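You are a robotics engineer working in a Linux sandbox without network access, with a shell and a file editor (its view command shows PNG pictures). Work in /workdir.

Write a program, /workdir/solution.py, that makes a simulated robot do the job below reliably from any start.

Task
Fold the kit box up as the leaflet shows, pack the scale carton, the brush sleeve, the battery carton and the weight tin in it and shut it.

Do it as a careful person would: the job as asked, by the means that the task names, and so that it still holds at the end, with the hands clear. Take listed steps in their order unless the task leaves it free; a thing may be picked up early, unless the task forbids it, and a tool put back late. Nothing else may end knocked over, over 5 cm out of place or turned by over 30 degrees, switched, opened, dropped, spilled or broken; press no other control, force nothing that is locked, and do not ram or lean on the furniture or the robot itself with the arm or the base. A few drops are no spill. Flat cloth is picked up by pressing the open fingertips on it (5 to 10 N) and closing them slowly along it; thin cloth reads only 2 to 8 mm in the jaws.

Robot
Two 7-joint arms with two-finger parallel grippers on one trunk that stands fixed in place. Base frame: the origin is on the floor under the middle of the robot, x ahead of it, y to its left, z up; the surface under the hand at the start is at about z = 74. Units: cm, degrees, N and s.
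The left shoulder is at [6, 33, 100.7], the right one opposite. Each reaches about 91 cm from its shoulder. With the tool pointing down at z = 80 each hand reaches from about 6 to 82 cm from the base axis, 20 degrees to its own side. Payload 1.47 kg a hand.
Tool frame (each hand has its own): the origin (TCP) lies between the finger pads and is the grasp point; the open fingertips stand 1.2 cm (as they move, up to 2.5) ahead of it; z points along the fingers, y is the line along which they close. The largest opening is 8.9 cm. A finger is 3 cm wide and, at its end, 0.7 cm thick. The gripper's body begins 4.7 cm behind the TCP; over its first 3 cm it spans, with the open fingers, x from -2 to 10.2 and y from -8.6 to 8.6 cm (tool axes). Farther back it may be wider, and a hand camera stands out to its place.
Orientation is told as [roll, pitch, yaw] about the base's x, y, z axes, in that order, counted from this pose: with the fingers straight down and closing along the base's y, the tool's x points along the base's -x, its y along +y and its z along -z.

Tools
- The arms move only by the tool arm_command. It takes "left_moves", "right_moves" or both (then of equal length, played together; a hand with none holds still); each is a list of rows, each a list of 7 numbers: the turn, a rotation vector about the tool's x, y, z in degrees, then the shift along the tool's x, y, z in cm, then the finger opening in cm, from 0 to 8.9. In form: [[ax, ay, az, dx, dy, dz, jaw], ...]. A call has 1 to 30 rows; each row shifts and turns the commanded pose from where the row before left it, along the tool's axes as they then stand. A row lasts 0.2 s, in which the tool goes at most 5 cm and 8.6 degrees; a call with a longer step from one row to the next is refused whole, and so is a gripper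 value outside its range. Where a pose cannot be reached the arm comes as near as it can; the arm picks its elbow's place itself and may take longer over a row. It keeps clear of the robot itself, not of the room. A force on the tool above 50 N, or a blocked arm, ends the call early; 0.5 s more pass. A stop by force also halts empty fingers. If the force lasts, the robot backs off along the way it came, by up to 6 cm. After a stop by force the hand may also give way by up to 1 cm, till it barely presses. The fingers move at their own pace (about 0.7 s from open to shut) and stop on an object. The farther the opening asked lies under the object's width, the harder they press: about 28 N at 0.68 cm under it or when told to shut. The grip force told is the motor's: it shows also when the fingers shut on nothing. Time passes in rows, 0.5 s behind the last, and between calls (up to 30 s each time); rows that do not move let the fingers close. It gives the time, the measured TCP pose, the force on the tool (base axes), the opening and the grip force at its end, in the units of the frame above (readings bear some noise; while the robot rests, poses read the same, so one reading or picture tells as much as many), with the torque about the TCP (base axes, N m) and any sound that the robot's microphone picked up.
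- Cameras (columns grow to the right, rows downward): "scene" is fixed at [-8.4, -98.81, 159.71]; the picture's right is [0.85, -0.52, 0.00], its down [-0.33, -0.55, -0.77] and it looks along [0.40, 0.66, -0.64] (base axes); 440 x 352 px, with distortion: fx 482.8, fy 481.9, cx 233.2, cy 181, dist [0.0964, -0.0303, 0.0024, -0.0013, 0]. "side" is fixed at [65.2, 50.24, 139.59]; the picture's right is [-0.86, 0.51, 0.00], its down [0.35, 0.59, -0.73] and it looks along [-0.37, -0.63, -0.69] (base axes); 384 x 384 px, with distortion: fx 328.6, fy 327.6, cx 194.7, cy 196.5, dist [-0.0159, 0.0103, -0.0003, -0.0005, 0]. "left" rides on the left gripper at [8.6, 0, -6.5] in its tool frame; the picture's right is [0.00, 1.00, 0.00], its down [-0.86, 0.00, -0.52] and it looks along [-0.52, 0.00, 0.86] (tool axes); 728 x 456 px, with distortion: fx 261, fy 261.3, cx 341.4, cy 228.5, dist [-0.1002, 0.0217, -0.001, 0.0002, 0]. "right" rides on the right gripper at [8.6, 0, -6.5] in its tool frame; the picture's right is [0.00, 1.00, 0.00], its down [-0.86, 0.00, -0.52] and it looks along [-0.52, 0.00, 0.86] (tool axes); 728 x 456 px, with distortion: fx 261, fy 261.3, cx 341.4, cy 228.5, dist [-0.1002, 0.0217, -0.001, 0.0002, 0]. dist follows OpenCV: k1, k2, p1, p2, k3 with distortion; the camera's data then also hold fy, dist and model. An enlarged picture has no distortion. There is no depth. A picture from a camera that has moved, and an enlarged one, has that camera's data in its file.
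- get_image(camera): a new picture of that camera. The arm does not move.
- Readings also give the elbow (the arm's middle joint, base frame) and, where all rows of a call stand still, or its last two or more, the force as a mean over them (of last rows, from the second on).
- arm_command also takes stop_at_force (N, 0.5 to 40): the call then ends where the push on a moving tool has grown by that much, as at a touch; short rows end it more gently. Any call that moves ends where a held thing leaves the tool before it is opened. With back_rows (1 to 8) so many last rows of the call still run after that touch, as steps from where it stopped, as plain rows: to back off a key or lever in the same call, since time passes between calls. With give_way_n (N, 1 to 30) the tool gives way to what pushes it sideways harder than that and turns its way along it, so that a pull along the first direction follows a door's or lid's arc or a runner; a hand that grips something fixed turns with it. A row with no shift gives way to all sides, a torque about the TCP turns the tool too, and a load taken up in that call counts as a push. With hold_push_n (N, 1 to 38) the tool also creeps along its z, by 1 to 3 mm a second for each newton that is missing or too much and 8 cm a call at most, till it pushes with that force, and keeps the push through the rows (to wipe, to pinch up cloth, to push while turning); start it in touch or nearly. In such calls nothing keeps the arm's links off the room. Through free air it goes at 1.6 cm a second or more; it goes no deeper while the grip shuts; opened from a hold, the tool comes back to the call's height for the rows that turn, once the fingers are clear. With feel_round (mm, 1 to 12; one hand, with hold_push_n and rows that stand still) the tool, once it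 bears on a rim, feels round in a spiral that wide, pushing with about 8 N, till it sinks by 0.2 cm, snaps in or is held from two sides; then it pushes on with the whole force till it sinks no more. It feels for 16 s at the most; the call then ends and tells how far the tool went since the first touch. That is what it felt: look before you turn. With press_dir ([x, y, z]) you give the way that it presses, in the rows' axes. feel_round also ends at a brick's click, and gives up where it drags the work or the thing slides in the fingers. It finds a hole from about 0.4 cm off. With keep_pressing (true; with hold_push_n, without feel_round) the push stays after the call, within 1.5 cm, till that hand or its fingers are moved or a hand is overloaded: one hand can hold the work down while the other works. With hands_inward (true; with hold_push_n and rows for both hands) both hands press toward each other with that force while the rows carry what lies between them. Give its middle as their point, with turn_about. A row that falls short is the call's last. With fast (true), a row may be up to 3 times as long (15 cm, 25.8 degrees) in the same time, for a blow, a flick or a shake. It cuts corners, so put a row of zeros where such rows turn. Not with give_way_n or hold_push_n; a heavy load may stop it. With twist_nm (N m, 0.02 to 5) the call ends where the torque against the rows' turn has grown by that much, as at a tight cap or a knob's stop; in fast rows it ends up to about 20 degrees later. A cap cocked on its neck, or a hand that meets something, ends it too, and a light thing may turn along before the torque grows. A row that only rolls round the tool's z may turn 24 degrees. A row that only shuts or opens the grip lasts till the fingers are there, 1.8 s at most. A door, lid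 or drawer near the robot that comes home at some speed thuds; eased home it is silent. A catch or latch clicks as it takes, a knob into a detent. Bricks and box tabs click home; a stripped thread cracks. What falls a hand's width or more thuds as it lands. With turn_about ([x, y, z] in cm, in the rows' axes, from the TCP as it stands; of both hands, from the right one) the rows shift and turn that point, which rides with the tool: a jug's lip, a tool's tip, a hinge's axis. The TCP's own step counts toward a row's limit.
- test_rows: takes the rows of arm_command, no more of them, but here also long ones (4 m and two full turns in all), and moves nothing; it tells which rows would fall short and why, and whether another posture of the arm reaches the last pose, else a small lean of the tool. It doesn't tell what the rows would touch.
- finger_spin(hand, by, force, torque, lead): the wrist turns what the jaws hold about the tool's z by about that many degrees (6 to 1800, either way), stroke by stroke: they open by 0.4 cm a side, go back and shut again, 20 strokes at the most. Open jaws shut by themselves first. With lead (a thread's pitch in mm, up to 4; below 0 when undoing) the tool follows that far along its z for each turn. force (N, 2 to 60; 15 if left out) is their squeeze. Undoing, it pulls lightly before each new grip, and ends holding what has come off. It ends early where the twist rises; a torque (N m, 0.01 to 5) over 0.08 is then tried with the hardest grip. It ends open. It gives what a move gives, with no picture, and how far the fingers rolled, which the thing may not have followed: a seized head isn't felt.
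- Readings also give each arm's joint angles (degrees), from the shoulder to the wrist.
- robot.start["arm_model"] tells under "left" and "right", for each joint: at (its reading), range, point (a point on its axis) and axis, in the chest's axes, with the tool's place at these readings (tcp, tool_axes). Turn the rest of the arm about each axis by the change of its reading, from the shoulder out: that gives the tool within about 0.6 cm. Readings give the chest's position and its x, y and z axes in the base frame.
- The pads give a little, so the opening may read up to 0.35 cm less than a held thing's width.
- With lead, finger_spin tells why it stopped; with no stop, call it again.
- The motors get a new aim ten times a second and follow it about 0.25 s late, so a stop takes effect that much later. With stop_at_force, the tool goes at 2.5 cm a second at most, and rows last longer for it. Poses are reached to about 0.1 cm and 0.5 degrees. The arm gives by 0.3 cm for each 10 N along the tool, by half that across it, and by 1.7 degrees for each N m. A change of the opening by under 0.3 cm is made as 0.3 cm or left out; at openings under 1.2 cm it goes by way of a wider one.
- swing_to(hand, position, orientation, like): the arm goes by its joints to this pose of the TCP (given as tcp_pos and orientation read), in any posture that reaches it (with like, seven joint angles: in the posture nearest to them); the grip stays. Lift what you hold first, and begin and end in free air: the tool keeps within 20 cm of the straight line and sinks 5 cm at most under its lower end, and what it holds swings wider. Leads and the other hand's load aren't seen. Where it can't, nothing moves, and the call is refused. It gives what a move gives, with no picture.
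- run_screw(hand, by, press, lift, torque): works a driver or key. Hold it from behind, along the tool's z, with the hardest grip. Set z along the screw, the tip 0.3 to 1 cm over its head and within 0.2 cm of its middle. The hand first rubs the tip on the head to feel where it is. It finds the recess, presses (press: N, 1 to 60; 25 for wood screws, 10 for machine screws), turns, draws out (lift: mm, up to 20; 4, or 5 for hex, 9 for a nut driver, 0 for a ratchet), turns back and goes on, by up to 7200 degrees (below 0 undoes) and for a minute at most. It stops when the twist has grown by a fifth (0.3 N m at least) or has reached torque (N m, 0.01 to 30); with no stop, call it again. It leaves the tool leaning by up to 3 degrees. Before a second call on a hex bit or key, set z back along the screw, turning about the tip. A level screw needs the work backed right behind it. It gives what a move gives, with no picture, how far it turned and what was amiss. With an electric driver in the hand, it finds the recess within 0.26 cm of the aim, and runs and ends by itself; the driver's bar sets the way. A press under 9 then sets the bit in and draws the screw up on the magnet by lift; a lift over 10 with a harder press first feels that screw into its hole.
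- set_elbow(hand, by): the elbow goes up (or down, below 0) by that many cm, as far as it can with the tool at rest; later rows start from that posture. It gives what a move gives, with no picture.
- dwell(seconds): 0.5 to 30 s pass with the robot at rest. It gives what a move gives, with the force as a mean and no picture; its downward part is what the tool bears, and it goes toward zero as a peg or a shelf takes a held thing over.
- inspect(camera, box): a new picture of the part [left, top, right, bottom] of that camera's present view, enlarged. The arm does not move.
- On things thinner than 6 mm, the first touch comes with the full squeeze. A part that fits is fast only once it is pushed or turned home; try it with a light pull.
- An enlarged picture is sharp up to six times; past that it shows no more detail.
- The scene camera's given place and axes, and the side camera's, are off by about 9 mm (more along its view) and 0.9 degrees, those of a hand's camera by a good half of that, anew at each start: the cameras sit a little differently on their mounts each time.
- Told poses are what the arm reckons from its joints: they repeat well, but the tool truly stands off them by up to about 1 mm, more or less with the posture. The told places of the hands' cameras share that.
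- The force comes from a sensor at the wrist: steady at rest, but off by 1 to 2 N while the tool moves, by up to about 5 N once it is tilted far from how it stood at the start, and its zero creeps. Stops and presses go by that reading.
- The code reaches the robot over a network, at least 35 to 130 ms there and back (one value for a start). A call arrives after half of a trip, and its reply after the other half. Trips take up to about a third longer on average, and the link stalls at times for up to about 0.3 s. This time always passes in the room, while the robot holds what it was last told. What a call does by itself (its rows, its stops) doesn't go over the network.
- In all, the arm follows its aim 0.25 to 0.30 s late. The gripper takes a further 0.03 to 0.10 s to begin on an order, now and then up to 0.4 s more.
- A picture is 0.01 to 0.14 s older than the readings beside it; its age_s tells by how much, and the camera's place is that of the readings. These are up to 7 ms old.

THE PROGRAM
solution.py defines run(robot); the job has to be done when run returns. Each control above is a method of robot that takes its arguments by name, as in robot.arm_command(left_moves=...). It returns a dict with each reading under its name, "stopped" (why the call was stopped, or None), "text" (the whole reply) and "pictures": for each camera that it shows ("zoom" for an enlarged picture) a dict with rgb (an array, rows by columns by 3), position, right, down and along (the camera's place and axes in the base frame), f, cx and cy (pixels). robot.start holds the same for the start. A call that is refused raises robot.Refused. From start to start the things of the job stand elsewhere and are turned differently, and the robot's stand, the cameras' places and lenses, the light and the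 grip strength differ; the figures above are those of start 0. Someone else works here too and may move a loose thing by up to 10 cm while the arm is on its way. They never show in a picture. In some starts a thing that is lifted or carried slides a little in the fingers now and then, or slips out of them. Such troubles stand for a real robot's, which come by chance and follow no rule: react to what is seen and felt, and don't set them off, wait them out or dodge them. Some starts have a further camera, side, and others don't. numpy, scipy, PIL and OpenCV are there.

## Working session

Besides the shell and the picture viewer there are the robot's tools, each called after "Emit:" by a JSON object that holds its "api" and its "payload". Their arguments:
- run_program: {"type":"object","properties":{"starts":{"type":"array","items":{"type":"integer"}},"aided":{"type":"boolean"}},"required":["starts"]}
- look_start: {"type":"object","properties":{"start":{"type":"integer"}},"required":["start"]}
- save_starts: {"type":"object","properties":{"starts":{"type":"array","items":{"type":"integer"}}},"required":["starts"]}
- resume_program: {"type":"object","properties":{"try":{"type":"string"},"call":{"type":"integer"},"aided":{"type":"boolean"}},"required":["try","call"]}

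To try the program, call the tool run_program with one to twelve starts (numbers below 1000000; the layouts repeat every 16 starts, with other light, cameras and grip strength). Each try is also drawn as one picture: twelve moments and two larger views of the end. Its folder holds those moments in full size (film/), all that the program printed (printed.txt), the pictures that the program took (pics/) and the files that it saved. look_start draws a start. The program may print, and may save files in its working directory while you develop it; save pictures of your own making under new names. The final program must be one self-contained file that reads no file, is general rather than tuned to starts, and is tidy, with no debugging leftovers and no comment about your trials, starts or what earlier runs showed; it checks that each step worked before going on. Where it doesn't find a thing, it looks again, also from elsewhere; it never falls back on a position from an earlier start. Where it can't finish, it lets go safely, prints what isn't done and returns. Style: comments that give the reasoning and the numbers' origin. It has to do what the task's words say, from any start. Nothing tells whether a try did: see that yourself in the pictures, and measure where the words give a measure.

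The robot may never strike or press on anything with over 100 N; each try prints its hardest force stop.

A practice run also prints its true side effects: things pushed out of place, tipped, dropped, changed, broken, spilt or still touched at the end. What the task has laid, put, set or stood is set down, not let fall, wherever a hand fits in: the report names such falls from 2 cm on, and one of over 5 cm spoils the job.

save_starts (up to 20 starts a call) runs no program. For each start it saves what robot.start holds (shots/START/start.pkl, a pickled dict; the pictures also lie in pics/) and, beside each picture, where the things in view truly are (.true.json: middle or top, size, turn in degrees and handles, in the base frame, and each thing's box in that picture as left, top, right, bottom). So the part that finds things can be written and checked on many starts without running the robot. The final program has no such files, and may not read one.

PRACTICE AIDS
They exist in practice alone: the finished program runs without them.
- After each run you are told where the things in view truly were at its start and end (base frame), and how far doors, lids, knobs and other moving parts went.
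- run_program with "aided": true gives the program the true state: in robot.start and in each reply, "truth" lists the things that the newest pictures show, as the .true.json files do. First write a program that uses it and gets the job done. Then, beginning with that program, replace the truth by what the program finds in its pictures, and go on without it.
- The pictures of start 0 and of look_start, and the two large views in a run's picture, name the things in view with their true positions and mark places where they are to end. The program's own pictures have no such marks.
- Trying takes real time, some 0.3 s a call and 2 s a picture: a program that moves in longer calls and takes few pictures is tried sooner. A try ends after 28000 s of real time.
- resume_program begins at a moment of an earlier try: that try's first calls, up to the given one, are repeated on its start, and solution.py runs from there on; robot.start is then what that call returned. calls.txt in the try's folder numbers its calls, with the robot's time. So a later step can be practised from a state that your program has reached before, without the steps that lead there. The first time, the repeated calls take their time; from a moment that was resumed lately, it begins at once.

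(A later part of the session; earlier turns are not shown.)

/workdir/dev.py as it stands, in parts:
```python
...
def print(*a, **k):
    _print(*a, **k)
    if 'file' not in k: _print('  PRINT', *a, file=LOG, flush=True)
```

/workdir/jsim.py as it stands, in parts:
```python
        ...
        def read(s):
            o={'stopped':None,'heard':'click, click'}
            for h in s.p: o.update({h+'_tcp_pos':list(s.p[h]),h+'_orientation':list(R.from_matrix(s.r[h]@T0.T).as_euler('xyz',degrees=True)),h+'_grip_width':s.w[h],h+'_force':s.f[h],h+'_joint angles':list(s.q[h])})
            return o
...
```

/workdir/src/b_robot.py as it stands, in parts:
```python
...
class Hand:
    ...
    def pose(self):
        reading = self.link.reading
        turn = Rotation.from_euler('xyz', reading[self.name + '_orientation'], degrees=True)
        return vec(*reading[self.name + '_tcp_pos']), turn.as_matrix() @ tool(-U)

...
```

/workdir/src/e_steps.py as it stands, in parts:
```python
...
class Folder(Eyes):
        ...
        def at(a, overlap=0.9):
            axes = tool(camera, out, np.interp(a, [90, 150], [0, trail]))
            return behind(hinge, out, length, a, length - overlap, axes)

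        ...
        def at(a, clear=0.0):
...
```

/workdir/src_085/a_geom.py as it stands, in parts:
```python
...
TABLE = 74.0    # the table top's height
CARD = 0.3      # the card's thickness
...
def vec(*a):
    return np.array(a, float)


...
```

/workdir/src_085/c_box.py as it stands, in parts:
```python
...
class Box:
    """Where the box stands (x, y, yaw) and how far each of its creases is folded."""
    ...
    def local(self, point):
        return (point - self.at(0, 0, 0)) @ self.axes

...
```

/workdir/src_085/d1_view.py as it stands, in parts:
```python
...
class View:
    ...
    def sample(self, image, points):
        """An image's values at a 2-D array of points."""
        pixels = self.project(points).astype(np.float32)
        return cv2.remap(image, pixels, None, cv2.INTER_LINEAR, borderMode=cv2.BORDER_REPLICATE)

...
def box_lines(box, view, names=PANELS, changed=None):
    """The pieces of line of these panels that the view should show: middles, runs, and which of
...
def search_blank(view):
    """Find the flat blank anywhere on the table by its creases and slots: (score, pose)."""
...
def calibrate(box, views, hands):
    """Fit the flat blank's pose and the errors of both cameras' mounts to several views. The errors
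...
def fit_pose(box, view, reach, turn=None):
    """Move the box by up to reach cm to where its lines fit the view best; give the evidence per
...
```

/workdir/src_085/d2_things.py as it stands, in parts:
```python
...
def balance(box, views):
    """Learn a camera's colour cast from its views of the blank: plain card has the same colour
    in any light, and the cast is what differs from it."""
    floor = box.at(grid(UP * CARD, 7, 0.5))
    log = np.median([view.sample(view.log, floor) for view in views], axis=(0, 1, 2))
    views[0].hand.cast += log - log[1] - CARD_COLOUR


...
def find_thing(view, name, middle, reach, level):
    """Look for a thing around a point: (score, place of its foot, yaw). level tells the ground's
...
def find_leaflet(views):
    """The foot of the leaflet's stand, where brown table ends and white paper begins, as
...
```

```bash
cd /workdir; sed -n 300,546p src/e_steps.py; cat src/f_pack.py
```

```text
        hand.shift(hand.aim[1][:, 2] * -6)
        box.angles.update({'front wall': 28, 'wall top': 7, 'inner wall': 65})

    def roll_front_wall(self):
        """Stand the front wall up with one finger and draw the inner wall down with the other."""
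        hand, box = self.left, self.box

        def outer_tip(point, lean, jaw):
            # The hand works off the middle and leans outward, to leave room for the other hand.
            axes = tool(U, V, lean)
            outer = np.sign(axes[:, 1] @ V)
            axes = axes @ rot(V, 12 * outer)
            return point + U * 3 - axes @ vec(0, outer * jaw / 2, tip_ahead(jaw)), axes, jaw

        def raising(a):
            """The outer fingertip on the front wall's outer face, with the wall at this angle."""
            height = np.interp(a, [22, 60], [4.2, 3.2])
            point = HINGE['front wall'] + height * rising(V, a) + CARD / 2 * rising(V, a - 90)
            return outer_tip(point, np.interp(a, [40, 90], [48, 42]), 8.9)

        def closing(a):
            """The inner fingertip on the inner wall, with both creases together at this angle; the
            outer one stays on the upright wall's face at v = 7.8."""
            top = np.interp(a, [120, 180], [20, 55])
            along = np.interp(a, [90, 180], [3.9, 3.2])
            inner = front_point(89, top, a - top, along) + CARD / 2 * rising(V, a)
            lean = np.interp(a, [50, 90, 130, 170], [48, 34, 16, 0])
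            jaw = (7.8 - inner[1]) / cos(lean)
            return outer_tip(inner + jaw * rising(V, -lean), lean, jaw)

        self.look(hand, (0, 12, 18), U)
        position, axes, _ = raising(22)
        entry = position + V * 2.3 * (box.angles['front wall'] < 35)    # round the fold, if it is low
        hand.travel(*box.put(entry - axes[:, 2] * 6 + UP * 6, axes, 8.9))
        hand.follow(box.path((p, axes) for p in (entry - axes[:, 2] * 4, entry, position)), step=1.5)
        hand.follow(box.path(map(raising, sweep(30, 86, 4))))
        hand.follow(box.path(map(closing, sweep(45, 120, 5))), step=1, stop_at_force=35)
        for _ in range(3):
            for angles in (sweep(125, 165, 5), (170, 175, 180, 180, 180)):
                hand.follow(box.path(map(closing, angles)), step=1, stop_at_force=35)
            # The fold has to push the ears down, and they give way only slowly.
            for _ in range(4):
                if hand.width < 1.4:    # the finished double wall is 1 thick
                    return
                self.link.dwell(5)
            # Opening a little lets a stuck ear settle before the next squeeze.
            hand.follow(box.path(map(closing, sweep(150, 110, 10))), may_stop=True)
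        hand.grip(6.0)
        box.angles.update({'front wall': 43, 'wall top': 12, 'inner wall': 75})
        raise Failed('the inner wall does not come down')

    def press_tabs_home(self):
        """Press the wall top down while the left hand keeps the double wall pinched. The push grows
        until both tabs have clicked."""
        hand, box = self.right, self.box
        # Leaning toward the robot keeps the wrist 13 clear of the left forearm. Far to the right
        # that takes less lean, and more would bring the wrist against its own shoulder.
        lean = np.interp(box.pose[1], [-22, -15], [22, 32])
        position, axes, _ = touching(vec(-5.5, 7.2, 5.95), UP, tool(-V, -U, lean))
        # The hand is nearly in line with the forearm: start with both wrist rolls far from their ends.
        hand.home()
        hand.swing(box.at(-4, -8, 20), box.axes @ axes, [-10, -45, 40, 160, 40, 30, 90])
        hand.move(box.at(-4, -4, 16), jaw=0.0)
        hand.follow(box.path((position + by, axes) for by in (vec(-1, -4, 4), UP * 2, UP * 0.3)), step=2)
        self.link.heard = ''
        # The inner wall has 0.3 to sink: a pinch that sinks farther draws it along and does not brake it.
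        self.left.shift(UP * -0.8, step=0.2)
        for force in (10, 20, 25, 30, 35, 38, 38, 38):
            hand.press(force, 4)
            # The wall top turns about its outer edge, so a slight inward drag adds to the leverage.
            hand.press_true(force, box.axes @ -V * force / 7)
            if self.link.heard.count('click') >= 2:
                break
        hand.come_off(UP * 3)
        hand.shift(box.axes @ vec(-2, -4, 3))
        hand.travel(*box.put(vec(-8, -30, 22), tool(-V)))
        if 'click' not in self.link.heard:
            raise Failed('the tabs do not click into their slots')
        box.angles.update({name: 90 for name in CREASES if 'side' in name or 'front' in name})
        box.angles.update({'wall top': 83, 'inner wall': 97})

    def draw_tray(self):
        """Draw the tray by its front wall to the board, where the left hand reaches all of it."""
        hand, box = self.left, self.box
        x, y, _ = box.pose
        x = max(x, min(NEAREST, self.leaflet_foot(y - 12) - 19))    # the far wing's edge is at 13.5
        goal = vec(x, self.board_edge(x) - 7.8 - 4)     # 4 stay free for a finger
        hand.grip(0.5)
        hand.shift(vec(*goal - box.pose[:2], 0), step=0.8)
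        box.pose[:2] = goal
        hand.grip(4.0)
        hand.shift(UP * 9)

    def flatten_wall_top(self):
        """The tabs catch while the wall top still slopes. The fingers' flat end, laid across it,
        bears on its inner edge, where a push has the most leverage."""
        self.hold(self.left, vec(0, 6.0, 5.7), tool(V, V, -5), 38)
        self.link.dwell(4)
        self.let_go(self.left)
        self.box.angles.update({'wall top': 90, 'inner wall': 90})

    # ---- back wall and lid

    def steady(self):
        """Pin the tray by its front wall, out of the lid's way. The fingers' flat end lies on the
        wall's outer edge, and its lower corner hangs outside, so the wall cannot slip from under it."""
        self.attempt(self.left, self.hold, self.left, vec(3, 9.0, 5.3), tool(V, V, 20), 20)

    def push_lid(self, start, end):
        """Put a finger behind the lid and push it from one angle to another."""
        hand, box = self.right, self.box
        position, axes, _ = behind_lid(start)
        position = position - V * 3.5
        hand.travel(*box.put(position + UP * 9, axes, 0.0))
        hand.move(box.at(position), step=2)
        hand.follow(box.path(map(behind_lid, sweep(start, end, 3))), step=1.5)

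    def raise_back_wall(self):
        """Lift the lid by its flap until a finger fits under it, then push the wall upright."""
        hand, box = self.right, self.box

        def at(lid, flap, jaw, along=4.5):
            point = lid_point(lid, 0, LENGTH['lid'], -2) + along * rising(-V, flap)
            return point, tool(U, V, flap - 90), jaw

        self.look(hand, (0, -22, 22), U)
        position, axes, _ = at(0, 75, 6.0, 5.4)
        hand.travel(*box.put(position - axes[:, 2] * 6, axes, 6.0))
        hand.move(box.at(position), step=2)
        hand.follow(box.path([at(0, 75, 3.0, 4.9), at(0, 75, 1.5)]))
        if not hand.pinch_card():
            raise Failed('the flap is not between the fingers')
        # Bent to 54, the back wall keeps the lid's far end well off the table.
        hand.follow(box.path(at(a, 75 + 0.9 * a, 0.0) for a in sweep(3, 54, 3)))
        self.link.dwell(3)
        hand.follow(box.path(at(a, 72 + a, 0.0) for a in sweep(50, 26, 4)))
        hand.grip(4.0)
        hand.shift(hand.aim[1][:, 2] * -5)
        self.push_lid(12, 110)
        self.link.dwell(10)
        hand.follow(box.path(map(behind_lid, sweep(100, 40, 10))))
        hand.shift(UP * 6)
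        box.angles.update({'back wall': 32, 'lid': 2})
        self.look(hand, (3, -18, 28), U, {'back wall': (0, 70)})
        if box.angles['back wall'] < 18:
            raise Failed('the back wall does not stay up')

    def swing_lid(self, wide_open):
        """The right hand swings the lid over. The left one holds the tray till the lid bears down
        on it, and then tucks the flap in behind the front wall."""
        left, right, box = self.left, self.right, self.box

        def swing(start, end):
            if right.follow(box.path(map(behind_lid, sweep(start + 2, end, 2))), stop_at_force=15):
                raise Failed('the lid is blocked')

        def tucking(v, z=6.15):
            """The fingers' narrow side toward the flap, their end just over the wall top."""
            axes = tool(V, V, 10)
            return box.put(vec(3, v, z) - axes @ vec(-1.6, 0, tip_ahead(0)), axes, 0.0)

        if wide_open:
            self.steady()
            self.look(right, (0, -18, 28), U)
            self.push_lid(12, 100)
            swing(100, 124)
            left.press(1, 3)
            left.come_off(UP * 0.8)
            left.move(*tucking(11), step=1)
        else:
            left.travel(*tucking(13, 14))
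            left.move(*tucking(11), step=2)
            self.push_lid(100, 124)
        # At 156 the flap's edge is just over the front wall, whose inner face is at v = 6.8; by
        # 168 it is inside. The wings, creased square, go in by themselves.
        swing(124, 156)
        left.move(*tucking(5.8), step=0.4)
        swing(156, 168)
        left.move(*tucking(10), step=1)
        left.move(*tucking(16, 14))
        swing(168, 180)
        # Held shut a while and let go slowly, the lid is kept down by the flap's friction.
        self.link.dwell(10)
        right.shift(UP * 2, step=0.1)
        box.angles.update({'back wall': 88, 'lid': 92, 'flap': 88})

    def shut(self):
        """Swing the lid over until it is seen to stay shut by itself."""
        left, right, box = self.left, self.right, self.box
        gap = 90
        for _ in range(4):
            try:
                self.swing_lid(gap == 90)
            except Failed as error:
                print('Trying again:', error)
                left.withdraw()
                box.angles.update({'back wall': 50, 'lid': 34})     # as far as they spring back
            right.withdraw()
            right.travel(*box.put(vec(-4, -32, 26), tool(U)))
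            left.grip(8.9)
            gap = lid_gap(box, self.look(left, (0, 11, 16), V))
            if gap <= 3:
                return
        raise Failed('the lid does not stay shut')

    # ---- the leaflet's steps in their order

    def fold_tray(self):
        """Side walls, ears, then the front wall rolled over the ears. Each hand holds while the
        other folds at its own end. Folded to 140 or 150, a crease rests a little short of square."""
        left, right, box = self.left, self.right, self.box
        for where, side in SIDES.items():
            self.attempt(right, self.fold_flat_panel, where + ' side', -3 * V, -V, 150, 84,
                         (side * 3, -8, 18))
        for where in ('far', 'near'):
            self.attempt(right, self.fold_ear, right, where, 'back', 148)
        self.let_go(left)
        left.travel(*box.put(vec(0, 26, 20), tool(V)))
        self.attempt(right, self.hold, right, vec(0, -5, CARD), tool(U, -V, 42))
        for where in ('far', 'near'):
            self.attempt(left, self.fold_ear, left, where, 'front', 140)
        self.attempt(left, self.crease_inner_wall)
        self.attempt(left, self.roll_front_wall)
        self.let_go(right)
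        self.attempt(right, self.press_tabs_home)
        self.draw_tray()
        self.attempt(left, self.flatten_wall_top)

    def fold_lid(self):
        """The wings and the flap are pre-creased while the lid still lies on the table: there it can be
        held, and the raised flap is then the handle by which to lift it."""
        left, right, box = self.left, self.right, self.box
        self.attempt(left, self.hold, left, vec(0, -17, CARD), tool(U, V, 35))
        # The wings have to rest square, or they would land on top of the side walls.
        for where, side in SIDES.items():
            self.attempt(right, self.fold_flat_panel, where + ' wing', -2.5 * V, -V, 155, 89,
                         (side * 3, -25, 18))
        # The flap is left short of square, so that it will rub on the front wall and keep the lid shut.
        self.attempt(right, self.fold_flat_panel, 'flap', -2 * U, U, 122, 71, (-3, -28, 18), 30)
        right.travel(*box.put(vec(-6, -34, 22), tool(U)))
        self.let_go(left)
        self.steady()
        self.attempt(right, self.raise_back_wall)
        right.travel(*box.put(vec(-4, -32, 26), tool(U)))
        self.let_go(left)


# Each good's place in the box and the way its length runs there. In this order there is room for
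# the fingers beside each, and all stay clear of the lid's wings and flap.
PLACES = {'scale carton': (vec(-3.8, -0.3, CARD), V), 'brush sleeve': (vec(1.9, -0.3, CARD), V),
          'battery carton': (vec(5.8, -3.1, CARD), U), 'weight tin': (vec(5.8, 1.9, CARD), U)}


def grip_height(name):
    """The TCP's height over a good's foot, with the fingertips 0.8 clear of the ground."""
    return 0.8 + tip_ahead(SIZES[name][1])


class Packer(Folder):
    def choose_grip(self, view, name, place, yaw):
        """The grip whose fingers keep clearest of the walls and the other goods, as
        (shift from the good's middle, the camera's side, opening)."""
        length, width, _ = SIZES[name]
        obstacles = [self.box.at(rectangle(19.3, 14.6))]    # the walls
        for other in PLACES:
            score, *found = find_thing(view, other, place, 11, self.level)
            if other != name and score >= SEEN:
                obstacles.append(outline(other, *found))
        obstacles = np.vstack(obstacles)

        def merit(grip):
            # A finger covers 3.2 x 1.3. With 0.6 of room, prefer a central grip and wide jaws.
            shift, camera, jaw = grip
            x, y, _ = np.abs((obstacles - place - shift) @ tool(camera)).T
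            gap = np.maximum(x - 1.6, np.abs(y - jaw / 2 - 0.65) - 0.65).min()
            return min(gap, 0.6) - 0.05 * norm(shift) + 0.1 * jaw + 0.05 * camera[1]

        # The camera stays off the side of the arm's own shoulder, where the last joint ends.
        yaws = range(-60, 100, 30) if name == 'weight tin' else [(yaw + 65) % 180 - 65]
        ways = [rot(UP, a) @ U for a in yaws]
        spare = 0 if name == 'weight tin' else length / 2 - 1.5
        return max(((way * spare * part, way, width + room) for way in ways
                    for part in (0, -0.5, 0.5, -1, 1) for room in (2.4, 1.2)), key=merit)

    def pick(self, view, name, place, yaw, confirmed):
        """Lift a good; tell how far its middle lies from the TCP, toward the camera."""
        hand, width = self.left, SIZES[name][1]
        shift, camera, jaw = self.choose_grip(view, name, place, yaw)
        shift = shift + UP * grip_height(name)
        hand.travel(place + shift + UP * 10, tool(camera), jaw)
        if hand.move(place + shift + UP * 2.5, stop_at_force=5):
            raise Failed(f'something is in the way over the {name}')
        # Someone may have moved it meanwhile: look once more from just above. Glare is worse from
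        # here, so only a clear match overrules a place that two looks from higher up confirm.
        score, now, turned = find_thing(self.view(hand), name, place, 10, self.level)
        if score >= (2 * SEEN if confirmed else SEEN):
            # The fingers have 1.2 of room on either side; a smaller change is simply followed.
            if norm(now - place) > 1.5 or name != 'weight tin' and abs(sin(turned - yaw)) > sin(15):
                raise Failed(f'the {name} has moved')
            place = now
        elif not confirmed:
            raise Failed(f'the {name} is not to be seen under the hand')
        hand.move(place + shift + UP * 2)
        if hand.move(place + shift, stop_at_force=5):
            hand.come_off(UP * 0.3)     # it may lie on top of something
        hand.grip(width + 0.3)
        # 0.3 under its width is a gentle grip; lying on its side, a carton is narrower.
        for under in (0.3, 0.7, 1.1):
            hand.grip(width - under)
            if hand.holding:
                break
        else:
            raise Failed(f'the fingers miss the {name}')
        hand.move(vec(*hand.aim[0][:2], TABLE + 7 + grip_height(name)), step=1.5)     # over the walls
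        if not hand.holding:
            raise Failed(f'the {name} slips out as it is lifted')
        return -shift @ camera

    def set_down(self, name, off_middle):
        """Carry a good over its place and lower it until it touches the floor."""
        hand, box = self.left, self.box
        goal, way = PLACES[name]

        def over_goal(height):
            return box.put(goal - way * off_middle + UP * (grip_height(name) + height), tool(way))

        for _ in range(4):
            hand.travel(*over_goal(6.7))
            if not hand.holding:
                raise Failed(f'the {name} slips out on the way')
            # The box may have been moved, and the good may have slid in the fingers.
            view, tcp, before = self.view(hand), hand.pose[0], box.pose
            self.track(view)
            score, held, _ = find_thing(view, name, tcp, 4.5, lambda _: tcp[2] - grip_height(name))
            if score > 0.35:    # it scores less if it hangs aslant, and is then misplaced
                off_middle = (held - tcp) @ box.axes @ way
            if norm(box.pose[:2] - before[:2]) > 1.5:
                continue
            hand.move(*over_goal(6.7))
            if hand.move(*over_goal(1.2), stop_at_force=4):
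                # One end touches early: a firmer push turns the good level in the fingers.
                hand.move(*over_goal(-0.3), step=0.3, stop_at_force=8)
            else:
                hand.move(*over_goal(-1), step=0.2, stop_at_force=3)
            if hand.pose[0][2] < over_goal(2.6)[0][2]:      # any higher, it is on a wall
                hand.grip(SIZES[name][1] + 0.6)
                hand.shift(UP * 8, step=2)
                return
            hand.come_off(UP * 3)
        raise Failed(f'the {name} does not go into the box')

    def put_back(self):
        """Set what the left hand holds down on the middle of the board."""
        hand = self.left
        hand.travel(self.board[0] + UP * 12, tool(V))
        hand.shift(UP * -9, stop_at_force=3)
        hand.grip(hand.width + 1)
        hand.shift(UP * 10, step=2)

    def pack(self, name):
        """Fetch a good from wherever it lies, until it is seen at its place in the box."""
        set_down, place = False, np.zeros(3)
        for tries in range(9):
            before = place
            view, place, yaw = self.find_good(name)
            inside = (np.abs(self.box.local(outline(name, place, yaw))[:, :2]) < FLOOR - CARD / 2).all()
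            placed = set_down and norm(self.box.local(place) - PLACES[name][0]) < 1.5
            # If it has fallen into the box and cannot be bettered, it is packed all the same.
            if inside and (placed or tries > 4):
                return
            try:
                self.set_down(name, self.pick(view, name, place, yaw, norm(place - before) < 0.5))
                set_down = True
            except Failed as error:
                print('Trying again:', error)
                set_down = False
                if self.left.holding:
                    self.put_back()
                self.left.withdraw()
        raise Failed(f'the {name} does not get into the box')

    def stand_clear(self):
        """Let go of everything and take both hands up and away."""
        for hand in (self.left, self.right):
            try:
                hand.withdraw()
                hand.move(vec(38, 28 * hand.side, 102))
            except Failed as error:
                print(f'The {hand.name} hand stays where it is:', error)


def run(robot):
    job = Packer(robot)
    steps = [('lay the blank straight', job.place_blank), ('fold the tray', job.fold_tray),
             ('fold the lid', job.fold_lid),
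             *[('pack the ' + name, partial(job.pack, name)) for name in PLACES],
             ('shut the lid', job.shut)]
    try:
        while steps:
            steps[0][1]()
            steps.pop(0)
        print('The box is folded, packed and shut.')
    except Failed as error:
        print(f'Stopped because {error}. Not done:', '; '.join(name for name, _ in steps))
    job.stand_clear()
```

```bash
cd /workdir; ls runs/094_start341 runs/094_start341/pics | head -120; cat runs/094_start341/printed.txt; cat mont.py; cat dev.py | head -80
```

```text
runs/094_start341:
calls.txt
film
film.png
pics
printed.txt
solution.py

runs/094_start341/pics:
000_left.json
000_left.png
000_right.json
000_right.png
000_scene.json
000_scene.png
000_side.json
000_side.png
009_right.json
009_right.png
013_right.json
013_right.png
017_right.json
017_right.png
020_right.json
020_right.png
026_left.json
026_left.png
030_left.json
030_left.png
034_left.json
034_left.png
037_left.json
037_left.png
041_left.json
041_left.png
045_right.json
045_right.png
049_right.json
049_right.png
052_right.json
052_right.png
056_right.json
056_right.png
063_left.json
063_left.png
067_left.json
067_left.png
070_left.json
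070_left.png
074_left.json
074_left.png
077_left.json
077_left.png
082_right.json
082_right.png
085_right.json
085_right.png
089_right.json
089_right.png
092_right.json
092_right.png
099_left.json
099_left.png
102_left.json
102_left.png
106_left.json
106_left.png
109_left.json
109_left.png
113_left.json
113_left.png
Stopped because the blank, the board and the leaflet are not all to be seen. Not done: lay the blank straight; fold the tray; fold the lid; pack the scale carton; pack the brush sleeve; pack the battery carton; pack the weight tin; shut the lid
import sys,glob
from PIL import Image, ImageDraw
def mont(files,out='v/m.png',cols=2,w=728):
    ims=[Image.open(f).convert('RGB') for f in files]
    ims=[im.resize((w,int(im.size[1]*w/im.size[0])),Image.LANCZOS) for im in ims]
    h=max(i.size[1] for i in ims); rows=(len(ims)+cols-1)//cols
    W=Image.new('RGB',(w*cols,h*rows))
    for k,(im,f) in enumerate(zip(ims,files)):
        ImageDraw.Draw(im).text((3,3),f.split('/')[-1],fill=(255,255,0)); W.paste(im,((k%cols)*w,(k//cols)*h))
    W.save(out)
if __name__=='__main__':
    cols,w=int(sys.argv[1]),int(sys.argv[2]); mont(sys.argv[3:],cols=cols,w=w)


# ---- development hooks
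import pickle, sys, os
from PIL import Image
TRUTH = {}
NAMES = {'near side': 'right side', 'far side': 'left side', 'near wing': 'right lid wing', 'far wing': 'left lid wing', 'flap': 'lid flap',
         'near front ear': 'right front ear', 'far front ear': 'left front ear', 'near back ear': 'right back ear', 'far back ear': 'left back ear'}
def true_pose():
    t = TRUTH['kit box']; pose = vec(*t['centre'][:2], (t['yaw'] + 360) % 360 - 180)
    return pose
def true_angles():
    return {n: TRUTH['kit box ' + NAMES.get(n, n)]['now'] for n in CREASES if 'kit box ' + NAMES.get(n, n) in TRUTH}
LOG = open('log.txt', 'w'); COUNT = [0, 0]; TOLD = {}; JOB = []
def say(*a): print(*a, file=LOG, flush=True)
def record(job, hand, p, tag):
    COUNT[1] += 1; box = getattr(job, 'box', None)
    pickle.dump(dict(p, tag=tag, hand=hand.name, truth=dict(TRUTH), call=COUNT[0], mount=hand.mount, state=box and (box.pose.copy(), dict(box.angles)), jaws=(job.left.jaw, job.right.jaw),
                     read={k: v for k, v in job.link.reading.items() if k.startswith(('left_', 'right_'))}), open(f'p{COUNT[0]:04d}.pkl', 'wb'))
_call = Link.call
def call(self, control, **kw):
    r = _call(self, control, **kw); COUNT[0] += 1
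    for t in r.get('truth') or []: TRUTH[t['name']] = t
    f = sys._getframe(1); names = []
    while f:
        if isinstance(f.f_locals.get('self'), Eyes):
            if not JOB: JOB.append(f.f_locals['self'])
            names.append(f'{f.f_code.co_name}:{f.f_lineno}')
        f = f.f_back
    box = getattr(JOB[0], 'box', None) if JOB else None
    out = f"{COUNT[0]} t{self.reading['time']:.0f} {names[0] if names else ''} {control if control != 'arm_command' else ''}"
    for h in (self.left, self.right):
        if h.name + '_moves' in kw or control == 'dwell' and norm(h.force) > 2:
            p, F = (box.local(h.pose[0]), h.force @ box.axes) if box else (h.pose[0], h.force)
            out += f" {h.name[0].upper()}({p[0]:.1f} {p[1]:.1f} {p[2]:.1f}) F({F[0]:.0f} {F[1]:.0f} {F[2]:.0f}) w{h.width}"
            out += ' J[' + ' '.join(f'{a:.0f}' for a in self.reading[h.name + '_joint angles']) + ']'
    if 'kit box' in TRUTH:
        now = {''.join(w[0] for w in n.split()) if ' ' in n else n: round(a) for n, a in true_angles().items()}
        now = {**{(n.replace('near ', 'n').replace('far ', 'f').replace('front ear', 'fe').replace('back ear', 'be').replace('front wall', 'fw').replace('wall top', 'wt').replace('inner wall', 'iw').replace('back wall', 'bw')): round(a) for n, a in true_angles().items()}}
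        now['box'] = ','.join(f'{x:g}' for x in true_pose()) + (f"/{TRUTH['kit box']['tilt']}" if TRUTH['kit box']['tilt'] else '')
        for n in PLACES:
            if n in TRUTH: now[n.split()[0]] = ','.join(f'{x:g}' for x in (*TRUTH[n]['centre'], TRUTH[n]['yaw'], TRUTH[n]['tilt']))
        out += ''.join(f' {k}={v}' for k, v in now.items() if TOLD.get(k, 0) != v); TOLD.update(now)
    if r.get('stopped'): out += ' STOP ' + r['stopped'][:90].replace('stopped in ', '').replace('the force on the tool changed by as much as was asked', 'touch').split(';')[0]
    if r.get('heard'): out += f" HEARD {r['heard']}"
    for k in r:
        if 'out of reach' in k: out += f' SHORT {r[k]}'
    say(out)
    return r
Link.call = call

_view = Eyes.view
def view(self, hand):
    w = _view(self, hand); record(self, hand, w.picture, sys._getframe(1).f_code.co_name + ' ' + sys._getframe(2).f_code.co_name); return w
Eyes.view = view
def r1(x): return ','.join(f'{a:.1f}' for a in x)
_track = Eyes.track
def track(self, w):
    before = self.box.pose.copy(); ok = _track(self, w); b = Box(self.box.pose); b.angles = self.box.angles
    say(f'  see {COUNT[0]} {fit_pose(b, w, 0.1):.2f} ' + (f'err {r1(self.box.pose - true_pose())}' if 'kit box' in TRUTH else f'at {r1(self.box.pose)}') + ('' if ok else ' LOST') + (' JUMP' if norm((self.box.pose - before)[:2]) > 1.5 else '')); return ok
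Eyes.track = track
_fit_angle = fit_angle
def fit_angle(box, w, name, *a):
    s = _fit_angle(box, w, name, *a); say(f'  angle {name} {box.angles[name]:.0f} ({s:.1f}) true {true_angles().get(name)}'); return s
_find_thing = find_thing
def find_thing(w, name, *a):
    s, p, yaw = _find_thing(w, name, *a); t = TRUTH.get(name.replace('board', 'goods board'))
    if sys._getframe(1).f_code.co_name != 'choose_grip': say(f'  thing {name} {s:.2f} ' + (f"err {r1((p - t['centre'])[:2])} {(yaw - t['yaw'] + 45) % 90 - 45:.0f}" if t else f'at {r1(p)} {yaw:.0f}'))
    return s, p, yaw
_lid_gap = lid_gap
def lid_gap(box, w):
    g = _lid_gap(box, w); say(f"  gap {g}"); return g
_survey = Eyes.survey
def survey(self):
    _survey(self); say('  survey', r1(self.box.pose), 'leaflet', self.leaflet, 'mounts', r1(self.left.mount), r1(self.right.mount))
Eyes.survey = survey
_print = print
def print(*a, **k):
    _print(*a, **k)
    if 'file' not in k: _print('  PRINT', *a, file=LOG, flush=True)
```

```bash
cd /workdir; cat t25.py | head -60; cat runs/094_start341/calls.txt | head -60
```

```text
# regression of find_thing: old (src_079) against new (src) on stored pictures
import sys,glob,pickle,types,numpy as np
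from multiprocessing import Pool
def load(d):
    ns={}; exec(''.join(open(f).read() for f in sorted(glob.glob(d+'/*.py'))),ns); return ns
NS=[load(sys.argv[1]),load('src')]
def work(d):
    ps={int(f[-8:-4]):pickle.load(open(f,'rb')) for f in sorted(glob.glob(d+'/p*.pkl'))}; res=[]
    ks=[k for k,q in ps.items() if q['tag'].startswith('view_from') and q['hand']=='left']
    st=[k for k,q in ps.items() if q['state']]
    if not ks or not st: return res
    first=st[0]; out={}
    for v,n in enumerate(NS):
        link=n['Link'](types.SimpleNamespace(start=ps[first]['read'])); vec=n['vec']
        for p in ps.values(): getattr(link,p['hand']).mount=p['mount']
        def view(k): link.reading=ps[k]['read']; return n['View'](ps[k],getattr(link,ps[k]['hand']))
        n['balance'](n['Box'](ps[first]['state'][0]),[view(k) for k in ks])
        s,*board=n['find_thing'](view(first),'board',vec(46,16,0),16,lambda _:74); out.setdefault((first,'board','survey'),[]).append((s,*board))
        cnt=0
        for k,p in ps.items():
            t=p['tag']
            if not t.startswith(('find_good','pick','look find_good','set_down')): continue
            cnt+=1
            if cnt>26: break
            w=view(k); me=types.SimpleNamespace(board=board,box=n['Box'](p['state'][0])); level=lambda q:n['Eyes'].level(me,q); tcp=link.left.pose[0]
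            for name in n['PLACES']:
                if t.startswith('set_down'): r=n['find_thing'](w,name,tcp,4.5,lambda _:tcp[2]-n['grip_height'](name))
                else:
                    mid,reach={'f':(board[0],17),'p':(tcp,10),'l':(me.box.at(0,0,0),10)}[t[0]]
                    r=n['find_thing'](w,name,mid,reach,level)
                out.setdefault((k,name,t[:4]),[]).append(r)
            if t[0]=='f': out.setdefault((k,'board','find'),[]).append(n['find_thing'](w,'board',board[0],11,lambda _:74))
    return [(d[5:],*k,*v) for k,v in out.items()]
if __name__=='__main__':
    ds=[d for pat in sys.argv[2:] for d in sorted(glob.glob('runs/'+pat))]
    with Pool(2) as P: R=sum(P.map(work,ds,1),[])
    pickle.dump(R,open('v/reg.pkl','wb'))
1 1.8 s arm_command
2 6.2 s swing_to
3 7.6 s arm_command
4 11.6 s swing_to
5 14.7 s arm_command
6 15.6 s arm_command
7 15.7 s get_image
8 18.9 s arm_command
9 19.8 s arm_command
10 19.9 s get_image
11 23.0 s arm_command
12 23.9 s arm_command
13 24.0 s get_image
14 27.4 s arm_command
15 28.3 s arm_command
16 28.4 s get_image
17 30.9 s arm_command
18 31.8 s arm_command
19 34.9 s arm_command
20 35.8 s arm_command
21 35.9 s get_image
22 39.0 s arm_command
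23 39.9 s arm_command
24 40.1 s get_image
25 43.2 s arm_command
26 44.1 s arm_command
27 44.2 s get_image
28 46.2 s arm_command
29 47.0 s arm_command
30 47.2 s get_image
31 50.7 s arm_command
32 52.4 s arm_command
33 53.6 s get_image
34 59.2 s arm_command
35 60.1 s arm_command
36 60.3 s get_image
37 63.5 s arm_command
38 64.3 s arm_command
39 64.5 s get_image
40 67.6 s arm_command
41 68.5 s arm_command
42 68.6 s get_image
43 71.8 s arm_command
44 72.8 s arm_command
45 73.0 s get_image
46 76.0 s arm_command
47 77.7 s arm_command
48 83.0 s arm_command
49 83.9 s arm_command
50 84.1 s get_image
51 87.2 s arm_command
52 88.1 s arm_command
53 88.2 s get_image
54 91.3 s arm_command
55 92.2 s arm_command
56 92.4 s get_image
57 94.3 s arm_command
58 95.3 s arm_command
59 95.4 s get_image
60 98.3 s arm_command
```

```bash
cd /workdir; cat runs/094_start341/pics/009_right.json; echo; python mont.py 3 600 runs/094_start341/pics/0{09,13,17,20}_right.png runs/094_start341/pics/0{26,30,34,37,41}_left.png
```

```text
{"position": [42.0, -3.74, 109.96], "right": [1.0, -0.0029, 0.002], "down": [-0.0035, -0.8556, 0.5176], "along": [0.0002, -0.5176, -0.8556], "f": 261.0, "cx": 341.4, "cy": 228.5, "fy": 261.3, "dist": [-0.1002, 0.0217, -0.001, 0.0002, 0], "model": "radial", "age_s": 0.05}
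```

View /workdir/v/m.png

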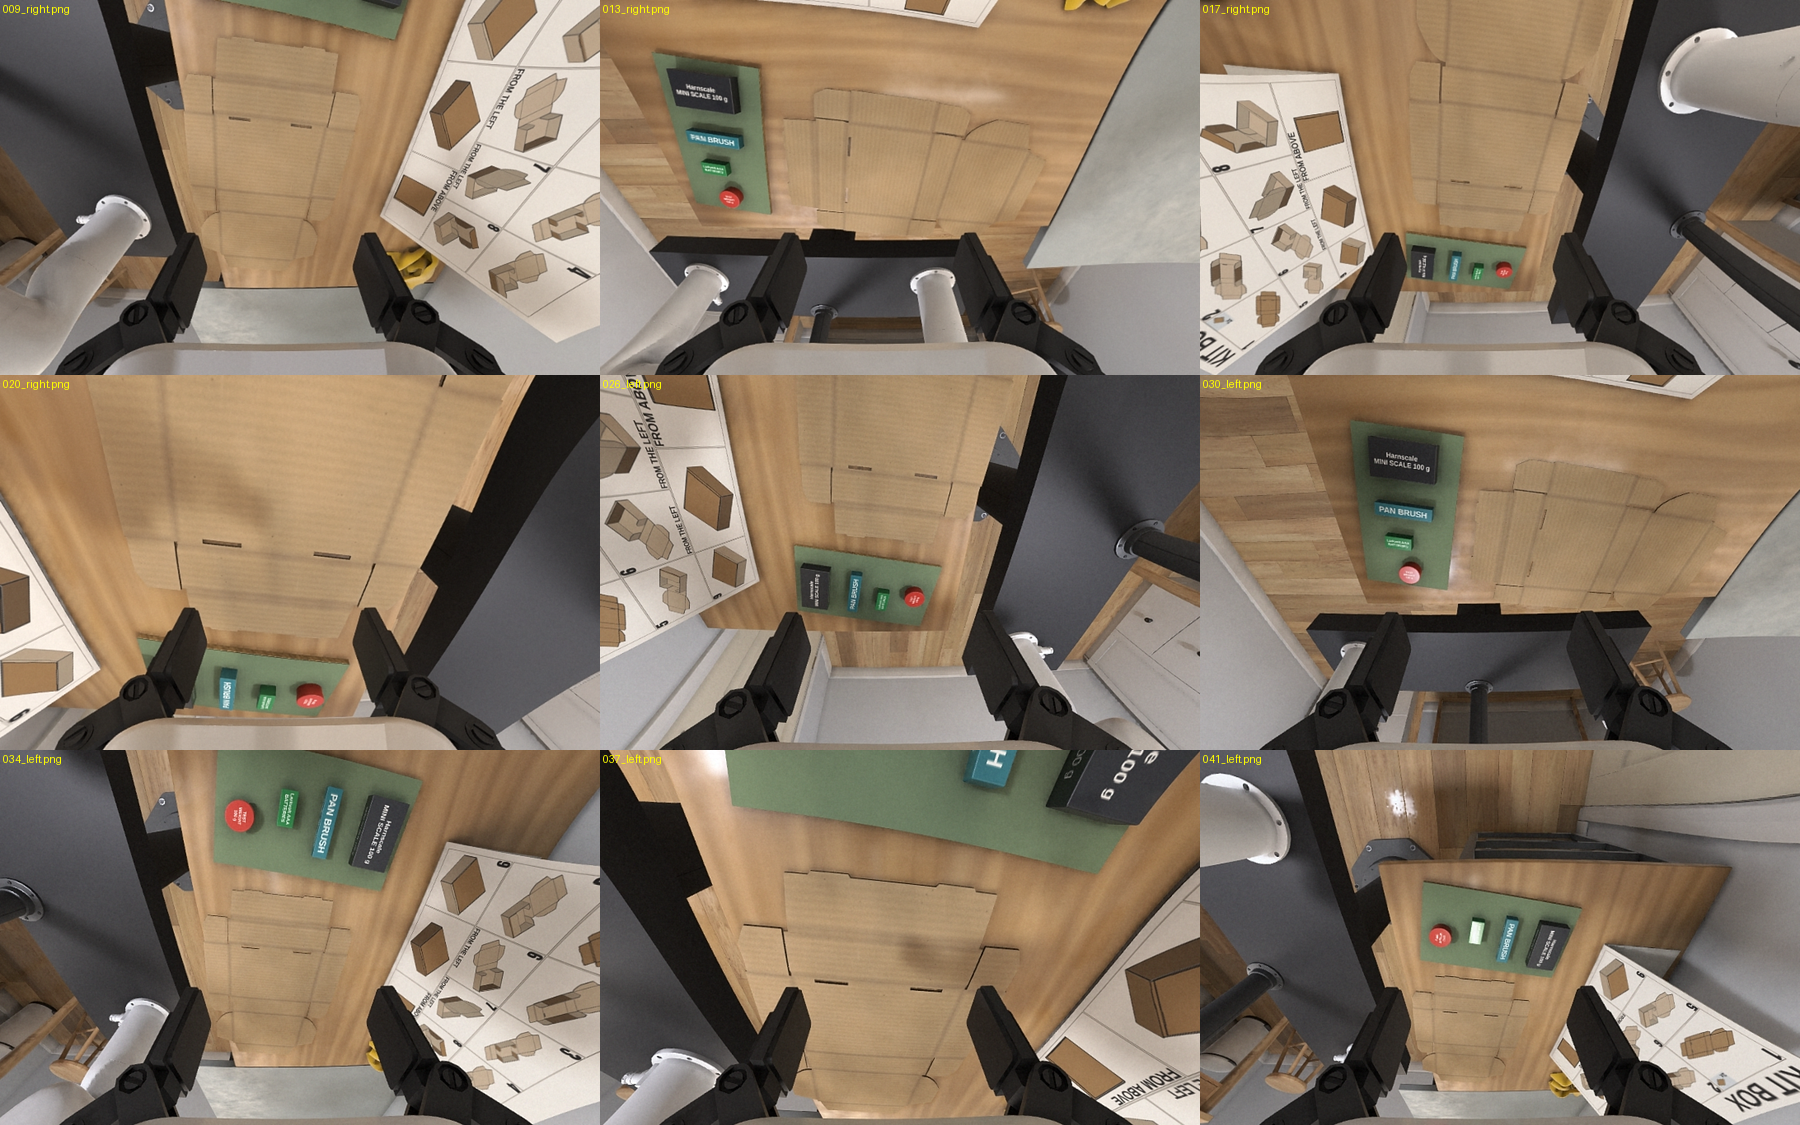

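```bash
cd /workdir; cat > ld.py <<'E'
# build Views from the saved pictures of a hook-free run
import sys,glob,json,types,numpy as np
from PIL import Image
from scipy.spatial.transform import Rotation
def load(d='src'):
    ns={}; exec(''.join(open(f).read() for f in sorted(glob.glob(d+'/*.py'))),ns); return ns
CAM=np.array([[0,1,0],[-0.8556,0,-0.5176],[-0.5176,0,0.8556]]).T   # camera axes in tool axes
class Rig:
    def __init__(s,n):
        s.n=n; s.read={}
        for h,y in(('left',90),('right',-90)): s.read.update({h+'_tcp_pos':[10,y,130],h+'_orientation':[0,0,0],h+'_grip_width':8.88})
        s.link=n['Link'](types.SimpleNamespace(start=dict(s.read)))
    def pic(s,f):
        p=json.load(open(f[:-3]+'json')); p['rgb']=np.array(Image.open(f).convert('RGB')); return p
    def view(s,f,jaw=8.88):
        n=s.n; p=s.pic(f); h='left' if 'left' in f else 'right'
        A=np.array([p[k] for k in('right','down','along')]).T; R=A@np.linalg.inv(CAM); R=Rotation.from_matrix(R).as_matrix()
        r=dict(s.read); r[h+'_tcp_pos']=np.array(p['position'])-R@[8.6,0,-6.5]
        r[h+'_orientation']=Rotation.from_matrix(R@n['tool'](-n['U']).T).as_euler('xyz',degrees=True); r[h+'_grip_width']=jaw
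        s.link.reading=r
        return n['View'](p,getattr(s.link,h))
E
cat > t30.py <<'E'
from ld import *
n=load(); globals().update({k:v for k,v in n.items() if not k.startswith('__')})
fs=sorted(f for f in glob.glob(sys.argv[1]+'/pics/*.png') if '/000' not in f)
g=Rig(n)
for k in range(int(sys.argv[2])):
    part=fs[9*k:9*k+9]
    views=[g.view(f) for f in part[:8]]
    sc=[search_blank(v) for v in views[1:3]]; print([(round(s,2),np.round(p,1)) for s,p in sc])
    box=Box(max(sc)[1]); calibrate(box,views,(g.link.right,g.link.left))
    balance(box,[v for v in views if v.hand is g.link.left])
    print(box.pose.round(2),g.link.right.mount.round(2),g.link.left.mount.round(2))
    print('agree',[round(fit_pose(Box(box.pose),v,0.2),2) for v in views])
    print('leaflet',find_leaflet(views[::2]))
    print('board',find_thing(g.view(part[8]),'board',vec(46,16,0),16,lambda _:TABLE), g.link.left.cast)
E
python t30.py runs/094_start341 3
```

```text
[(np.float32(0.35), array([41.3, -3.9, -7.5])), (np.float32(0.35), array([41.5, -3.8, -6. ]))]
[41.41 -4.38 -7.43] [ 0.42 -0.45 -0.85 -0.2  -0.05 -0.51] [-0.46 -0.21  0.18 -0.09  0.01 -0.03]
agree [np.float32(0.12), np.float32(0.1), np.float32(0.11), np.float32(0.11), np.float32(0.09), np.float32(0.08), np.float32(0.07), np.float32(0.11)]
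leaflet (np.float32(0.22266431), np.float64(67.25), np.float64(0.10000000000000003))
board (np.float64(0.6996574251542801), array([46.10250714, 11.65032701, 74.        ]), np.float64(170.59185834393872)) [3.7269594e-05 0.0000000e+00 3.7275352e-02]
[(np.float32(0.37), array([ 39.2, -18.6,  -6. ])), (np.float32(0.39), array([41.5, -4.5, -7.5]))]
[41.25 -4.42 -7.41] [ 0.37 -0.34 -0.78 -0.07  0.09 -0.7 ] [-0.38 -0.32  0.09 -0.24 -0.1   0.1 ]
agree [np.float32(0.13), np.float32(0.11), np.float32(0.11), np.float32(0.13), np.float32(0.09), np.float32(0.09), np.float32(0.08), np.float32(0.16)]
leaflet (np.float32(0.21223965), np.float64(67.25), np.float64(0.10000000000000003))
board (np.float64(0.7036231762279604), array([46.13121098, 11.66936908, 74.        ]), np.float64(169.9193872786002)) [-0.00233444  0.          0.03518541]
[(np.float32(0.36), array([ 39.5, -18.4,  -6. ])), (np.float32(0.39), array([41.8, -4.2, -7.5]))]
[41.54 -4.3  -7.6 ] [ 0.38 -0.35 -0.84 -0.06  0.02 -0.18] [ 0.25 -0.05 -0.    0.09 -1.17  1.02]
agree [np.float32(0.11), np.float32(0.1), np.float32(0.11), np.float32(0.09), np.float32(0.1), np.float32(0.1), np.float32(0.07), np.float32(0.11)]
leaflet (np.float32(0.21235916), np.float64(67.5), np.float64(0.12))
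board (np.float64(0.7150272168691437), array([45.99517982, 11.6371029 , 74.        ]), np.float64(169.00100932921205)) [0.00208448 0.         0.0359975 ]
```

```bash
cd /workdir; cat > t31.py <<'E'
from ld import *
n=load(); globals().update({k:v for k,v in n.items() if not k.startswith('__')})
fs=sorted(f for f in glob.glob(sys.argv[1]+'/pics/*.png') if '/000' not in f)
g=Rig(n); part=fs[:9]
views=[g.view(f) for f in part[:8]]
sc=[search_blank(v) for v in views[1:3]]
box=Box(max(sc)[1]); calibrate(box,views,(g.link.right,g.link.left))
ims=[]
for v in [views[i] for i in (1,3,5,7)]:
    u,w=np.meshgrid(np.arange(-18,18,1/16),np.arange(-34,22,1/16),indexing='ij')
    pts=box.at(np.stack([u,w,np.full_like(u,CARD)],-1))
    im=v.sample(v.grey,pts); m=np.median(im); im=np.clip((im-m)*400+128,0,255).astype(np.uint8); im=cv2.cvtColor(im,cv2.COLOR_GRAY2RGB)
    p,r,d=box_lines(box,v)
    for a,k in zip(box.local(p),d): cv2.circle(im,(int((a[1]+34)*16),int((a[0]+18)*16)),2,(255,0,0) if k else (0,255,0),-1)
    ims.append(im)
Image.fromarray(np.vstack([np.hstack(ims[:2]),np.hstack(ims[2:])])).save('v/m.png')
E
python t31.py runs/094_start341; for r in 094_start353 094_start354 094_start358 094_start359 093_start344; do python t30.py runs/$r 1 | sed 's/np.float32//g;s/np.float64//g' | head -3; done
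```

```text
[((0.39), array([ 48.2, -22. ,  -3. ])), ((0.39), array([ 48.4, -22.5,  -3. ]))]
[ 48.1  -22.78  -3.58] [ 0.15 -0.02 -0.61 -0.01  0.52  0.44] [-0.54  0.17  1.2  -0.05  0.32 -0.3 ]
agree [(0.26), (0.28), (0.26), (0.27), (0.26), (0.29), (0.28), (0.33)]
[((0.64), array([ 47.2, -19.3,   3. ])), ((0.55), array([ 47.3, -19.4,   4.5]))]
[ 47.1  -19.71   3.15] [ 0.27 -0.06  0.23  0.17 -0.07  0.69] [-0.23 -0.52 -1.28 -0.11  0.32  0.27]
agree [(0.29), (0.31), (0.28), (0.28), (0.26), (0.3), (0.28), (0.31)]
[((0.44), array([ 35.9,  -7.1, -13.5])), ((0.41), array([ 35.8,  -7.6, -13.5]))]
[ 35.78  -7.43 -14.12] [-0.24 -0.1   1.12 -0.33  0.63  0.39] [ 0.33 -0.18 -0.18  0.13  0.31 -0.36]
agree [(0.29), (0.25), (0.25), (0.31), (0.28), (0.26), (0.26), (0.32)]
[((0.6), array([ 45.5, -15.9,   1.5])), ((0.48), array([ 46.5, -14.8,   0. ]))]
[ 46.5  -15.65   1.08] [-0.14 -0.25 -0.27  0.59  0.03 -0.35] [ 0.17 -0.   -0.34 -0.29  0.32 -0.18]
agree [(0.29), (0.3), (0.27), (0.29), (0.31), (0.31), (0.3), (0.35)]
[((0.62), array([ 44.1, -17.7,   4.5])), ((0.52), array([ 43.1, -17.2,   4.5]))]
[ 43.58 -16.97   5.35] [-0.45  0.13 -0.03 -0.35 -0.16 -0.52] [-0.07 -0.18  0.65  0.03 -0.1  -0.38]
agree [(0.27), (0.28), (0.26), (0.26), (0.26), (0.29), (0.26), (0.32)]
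```

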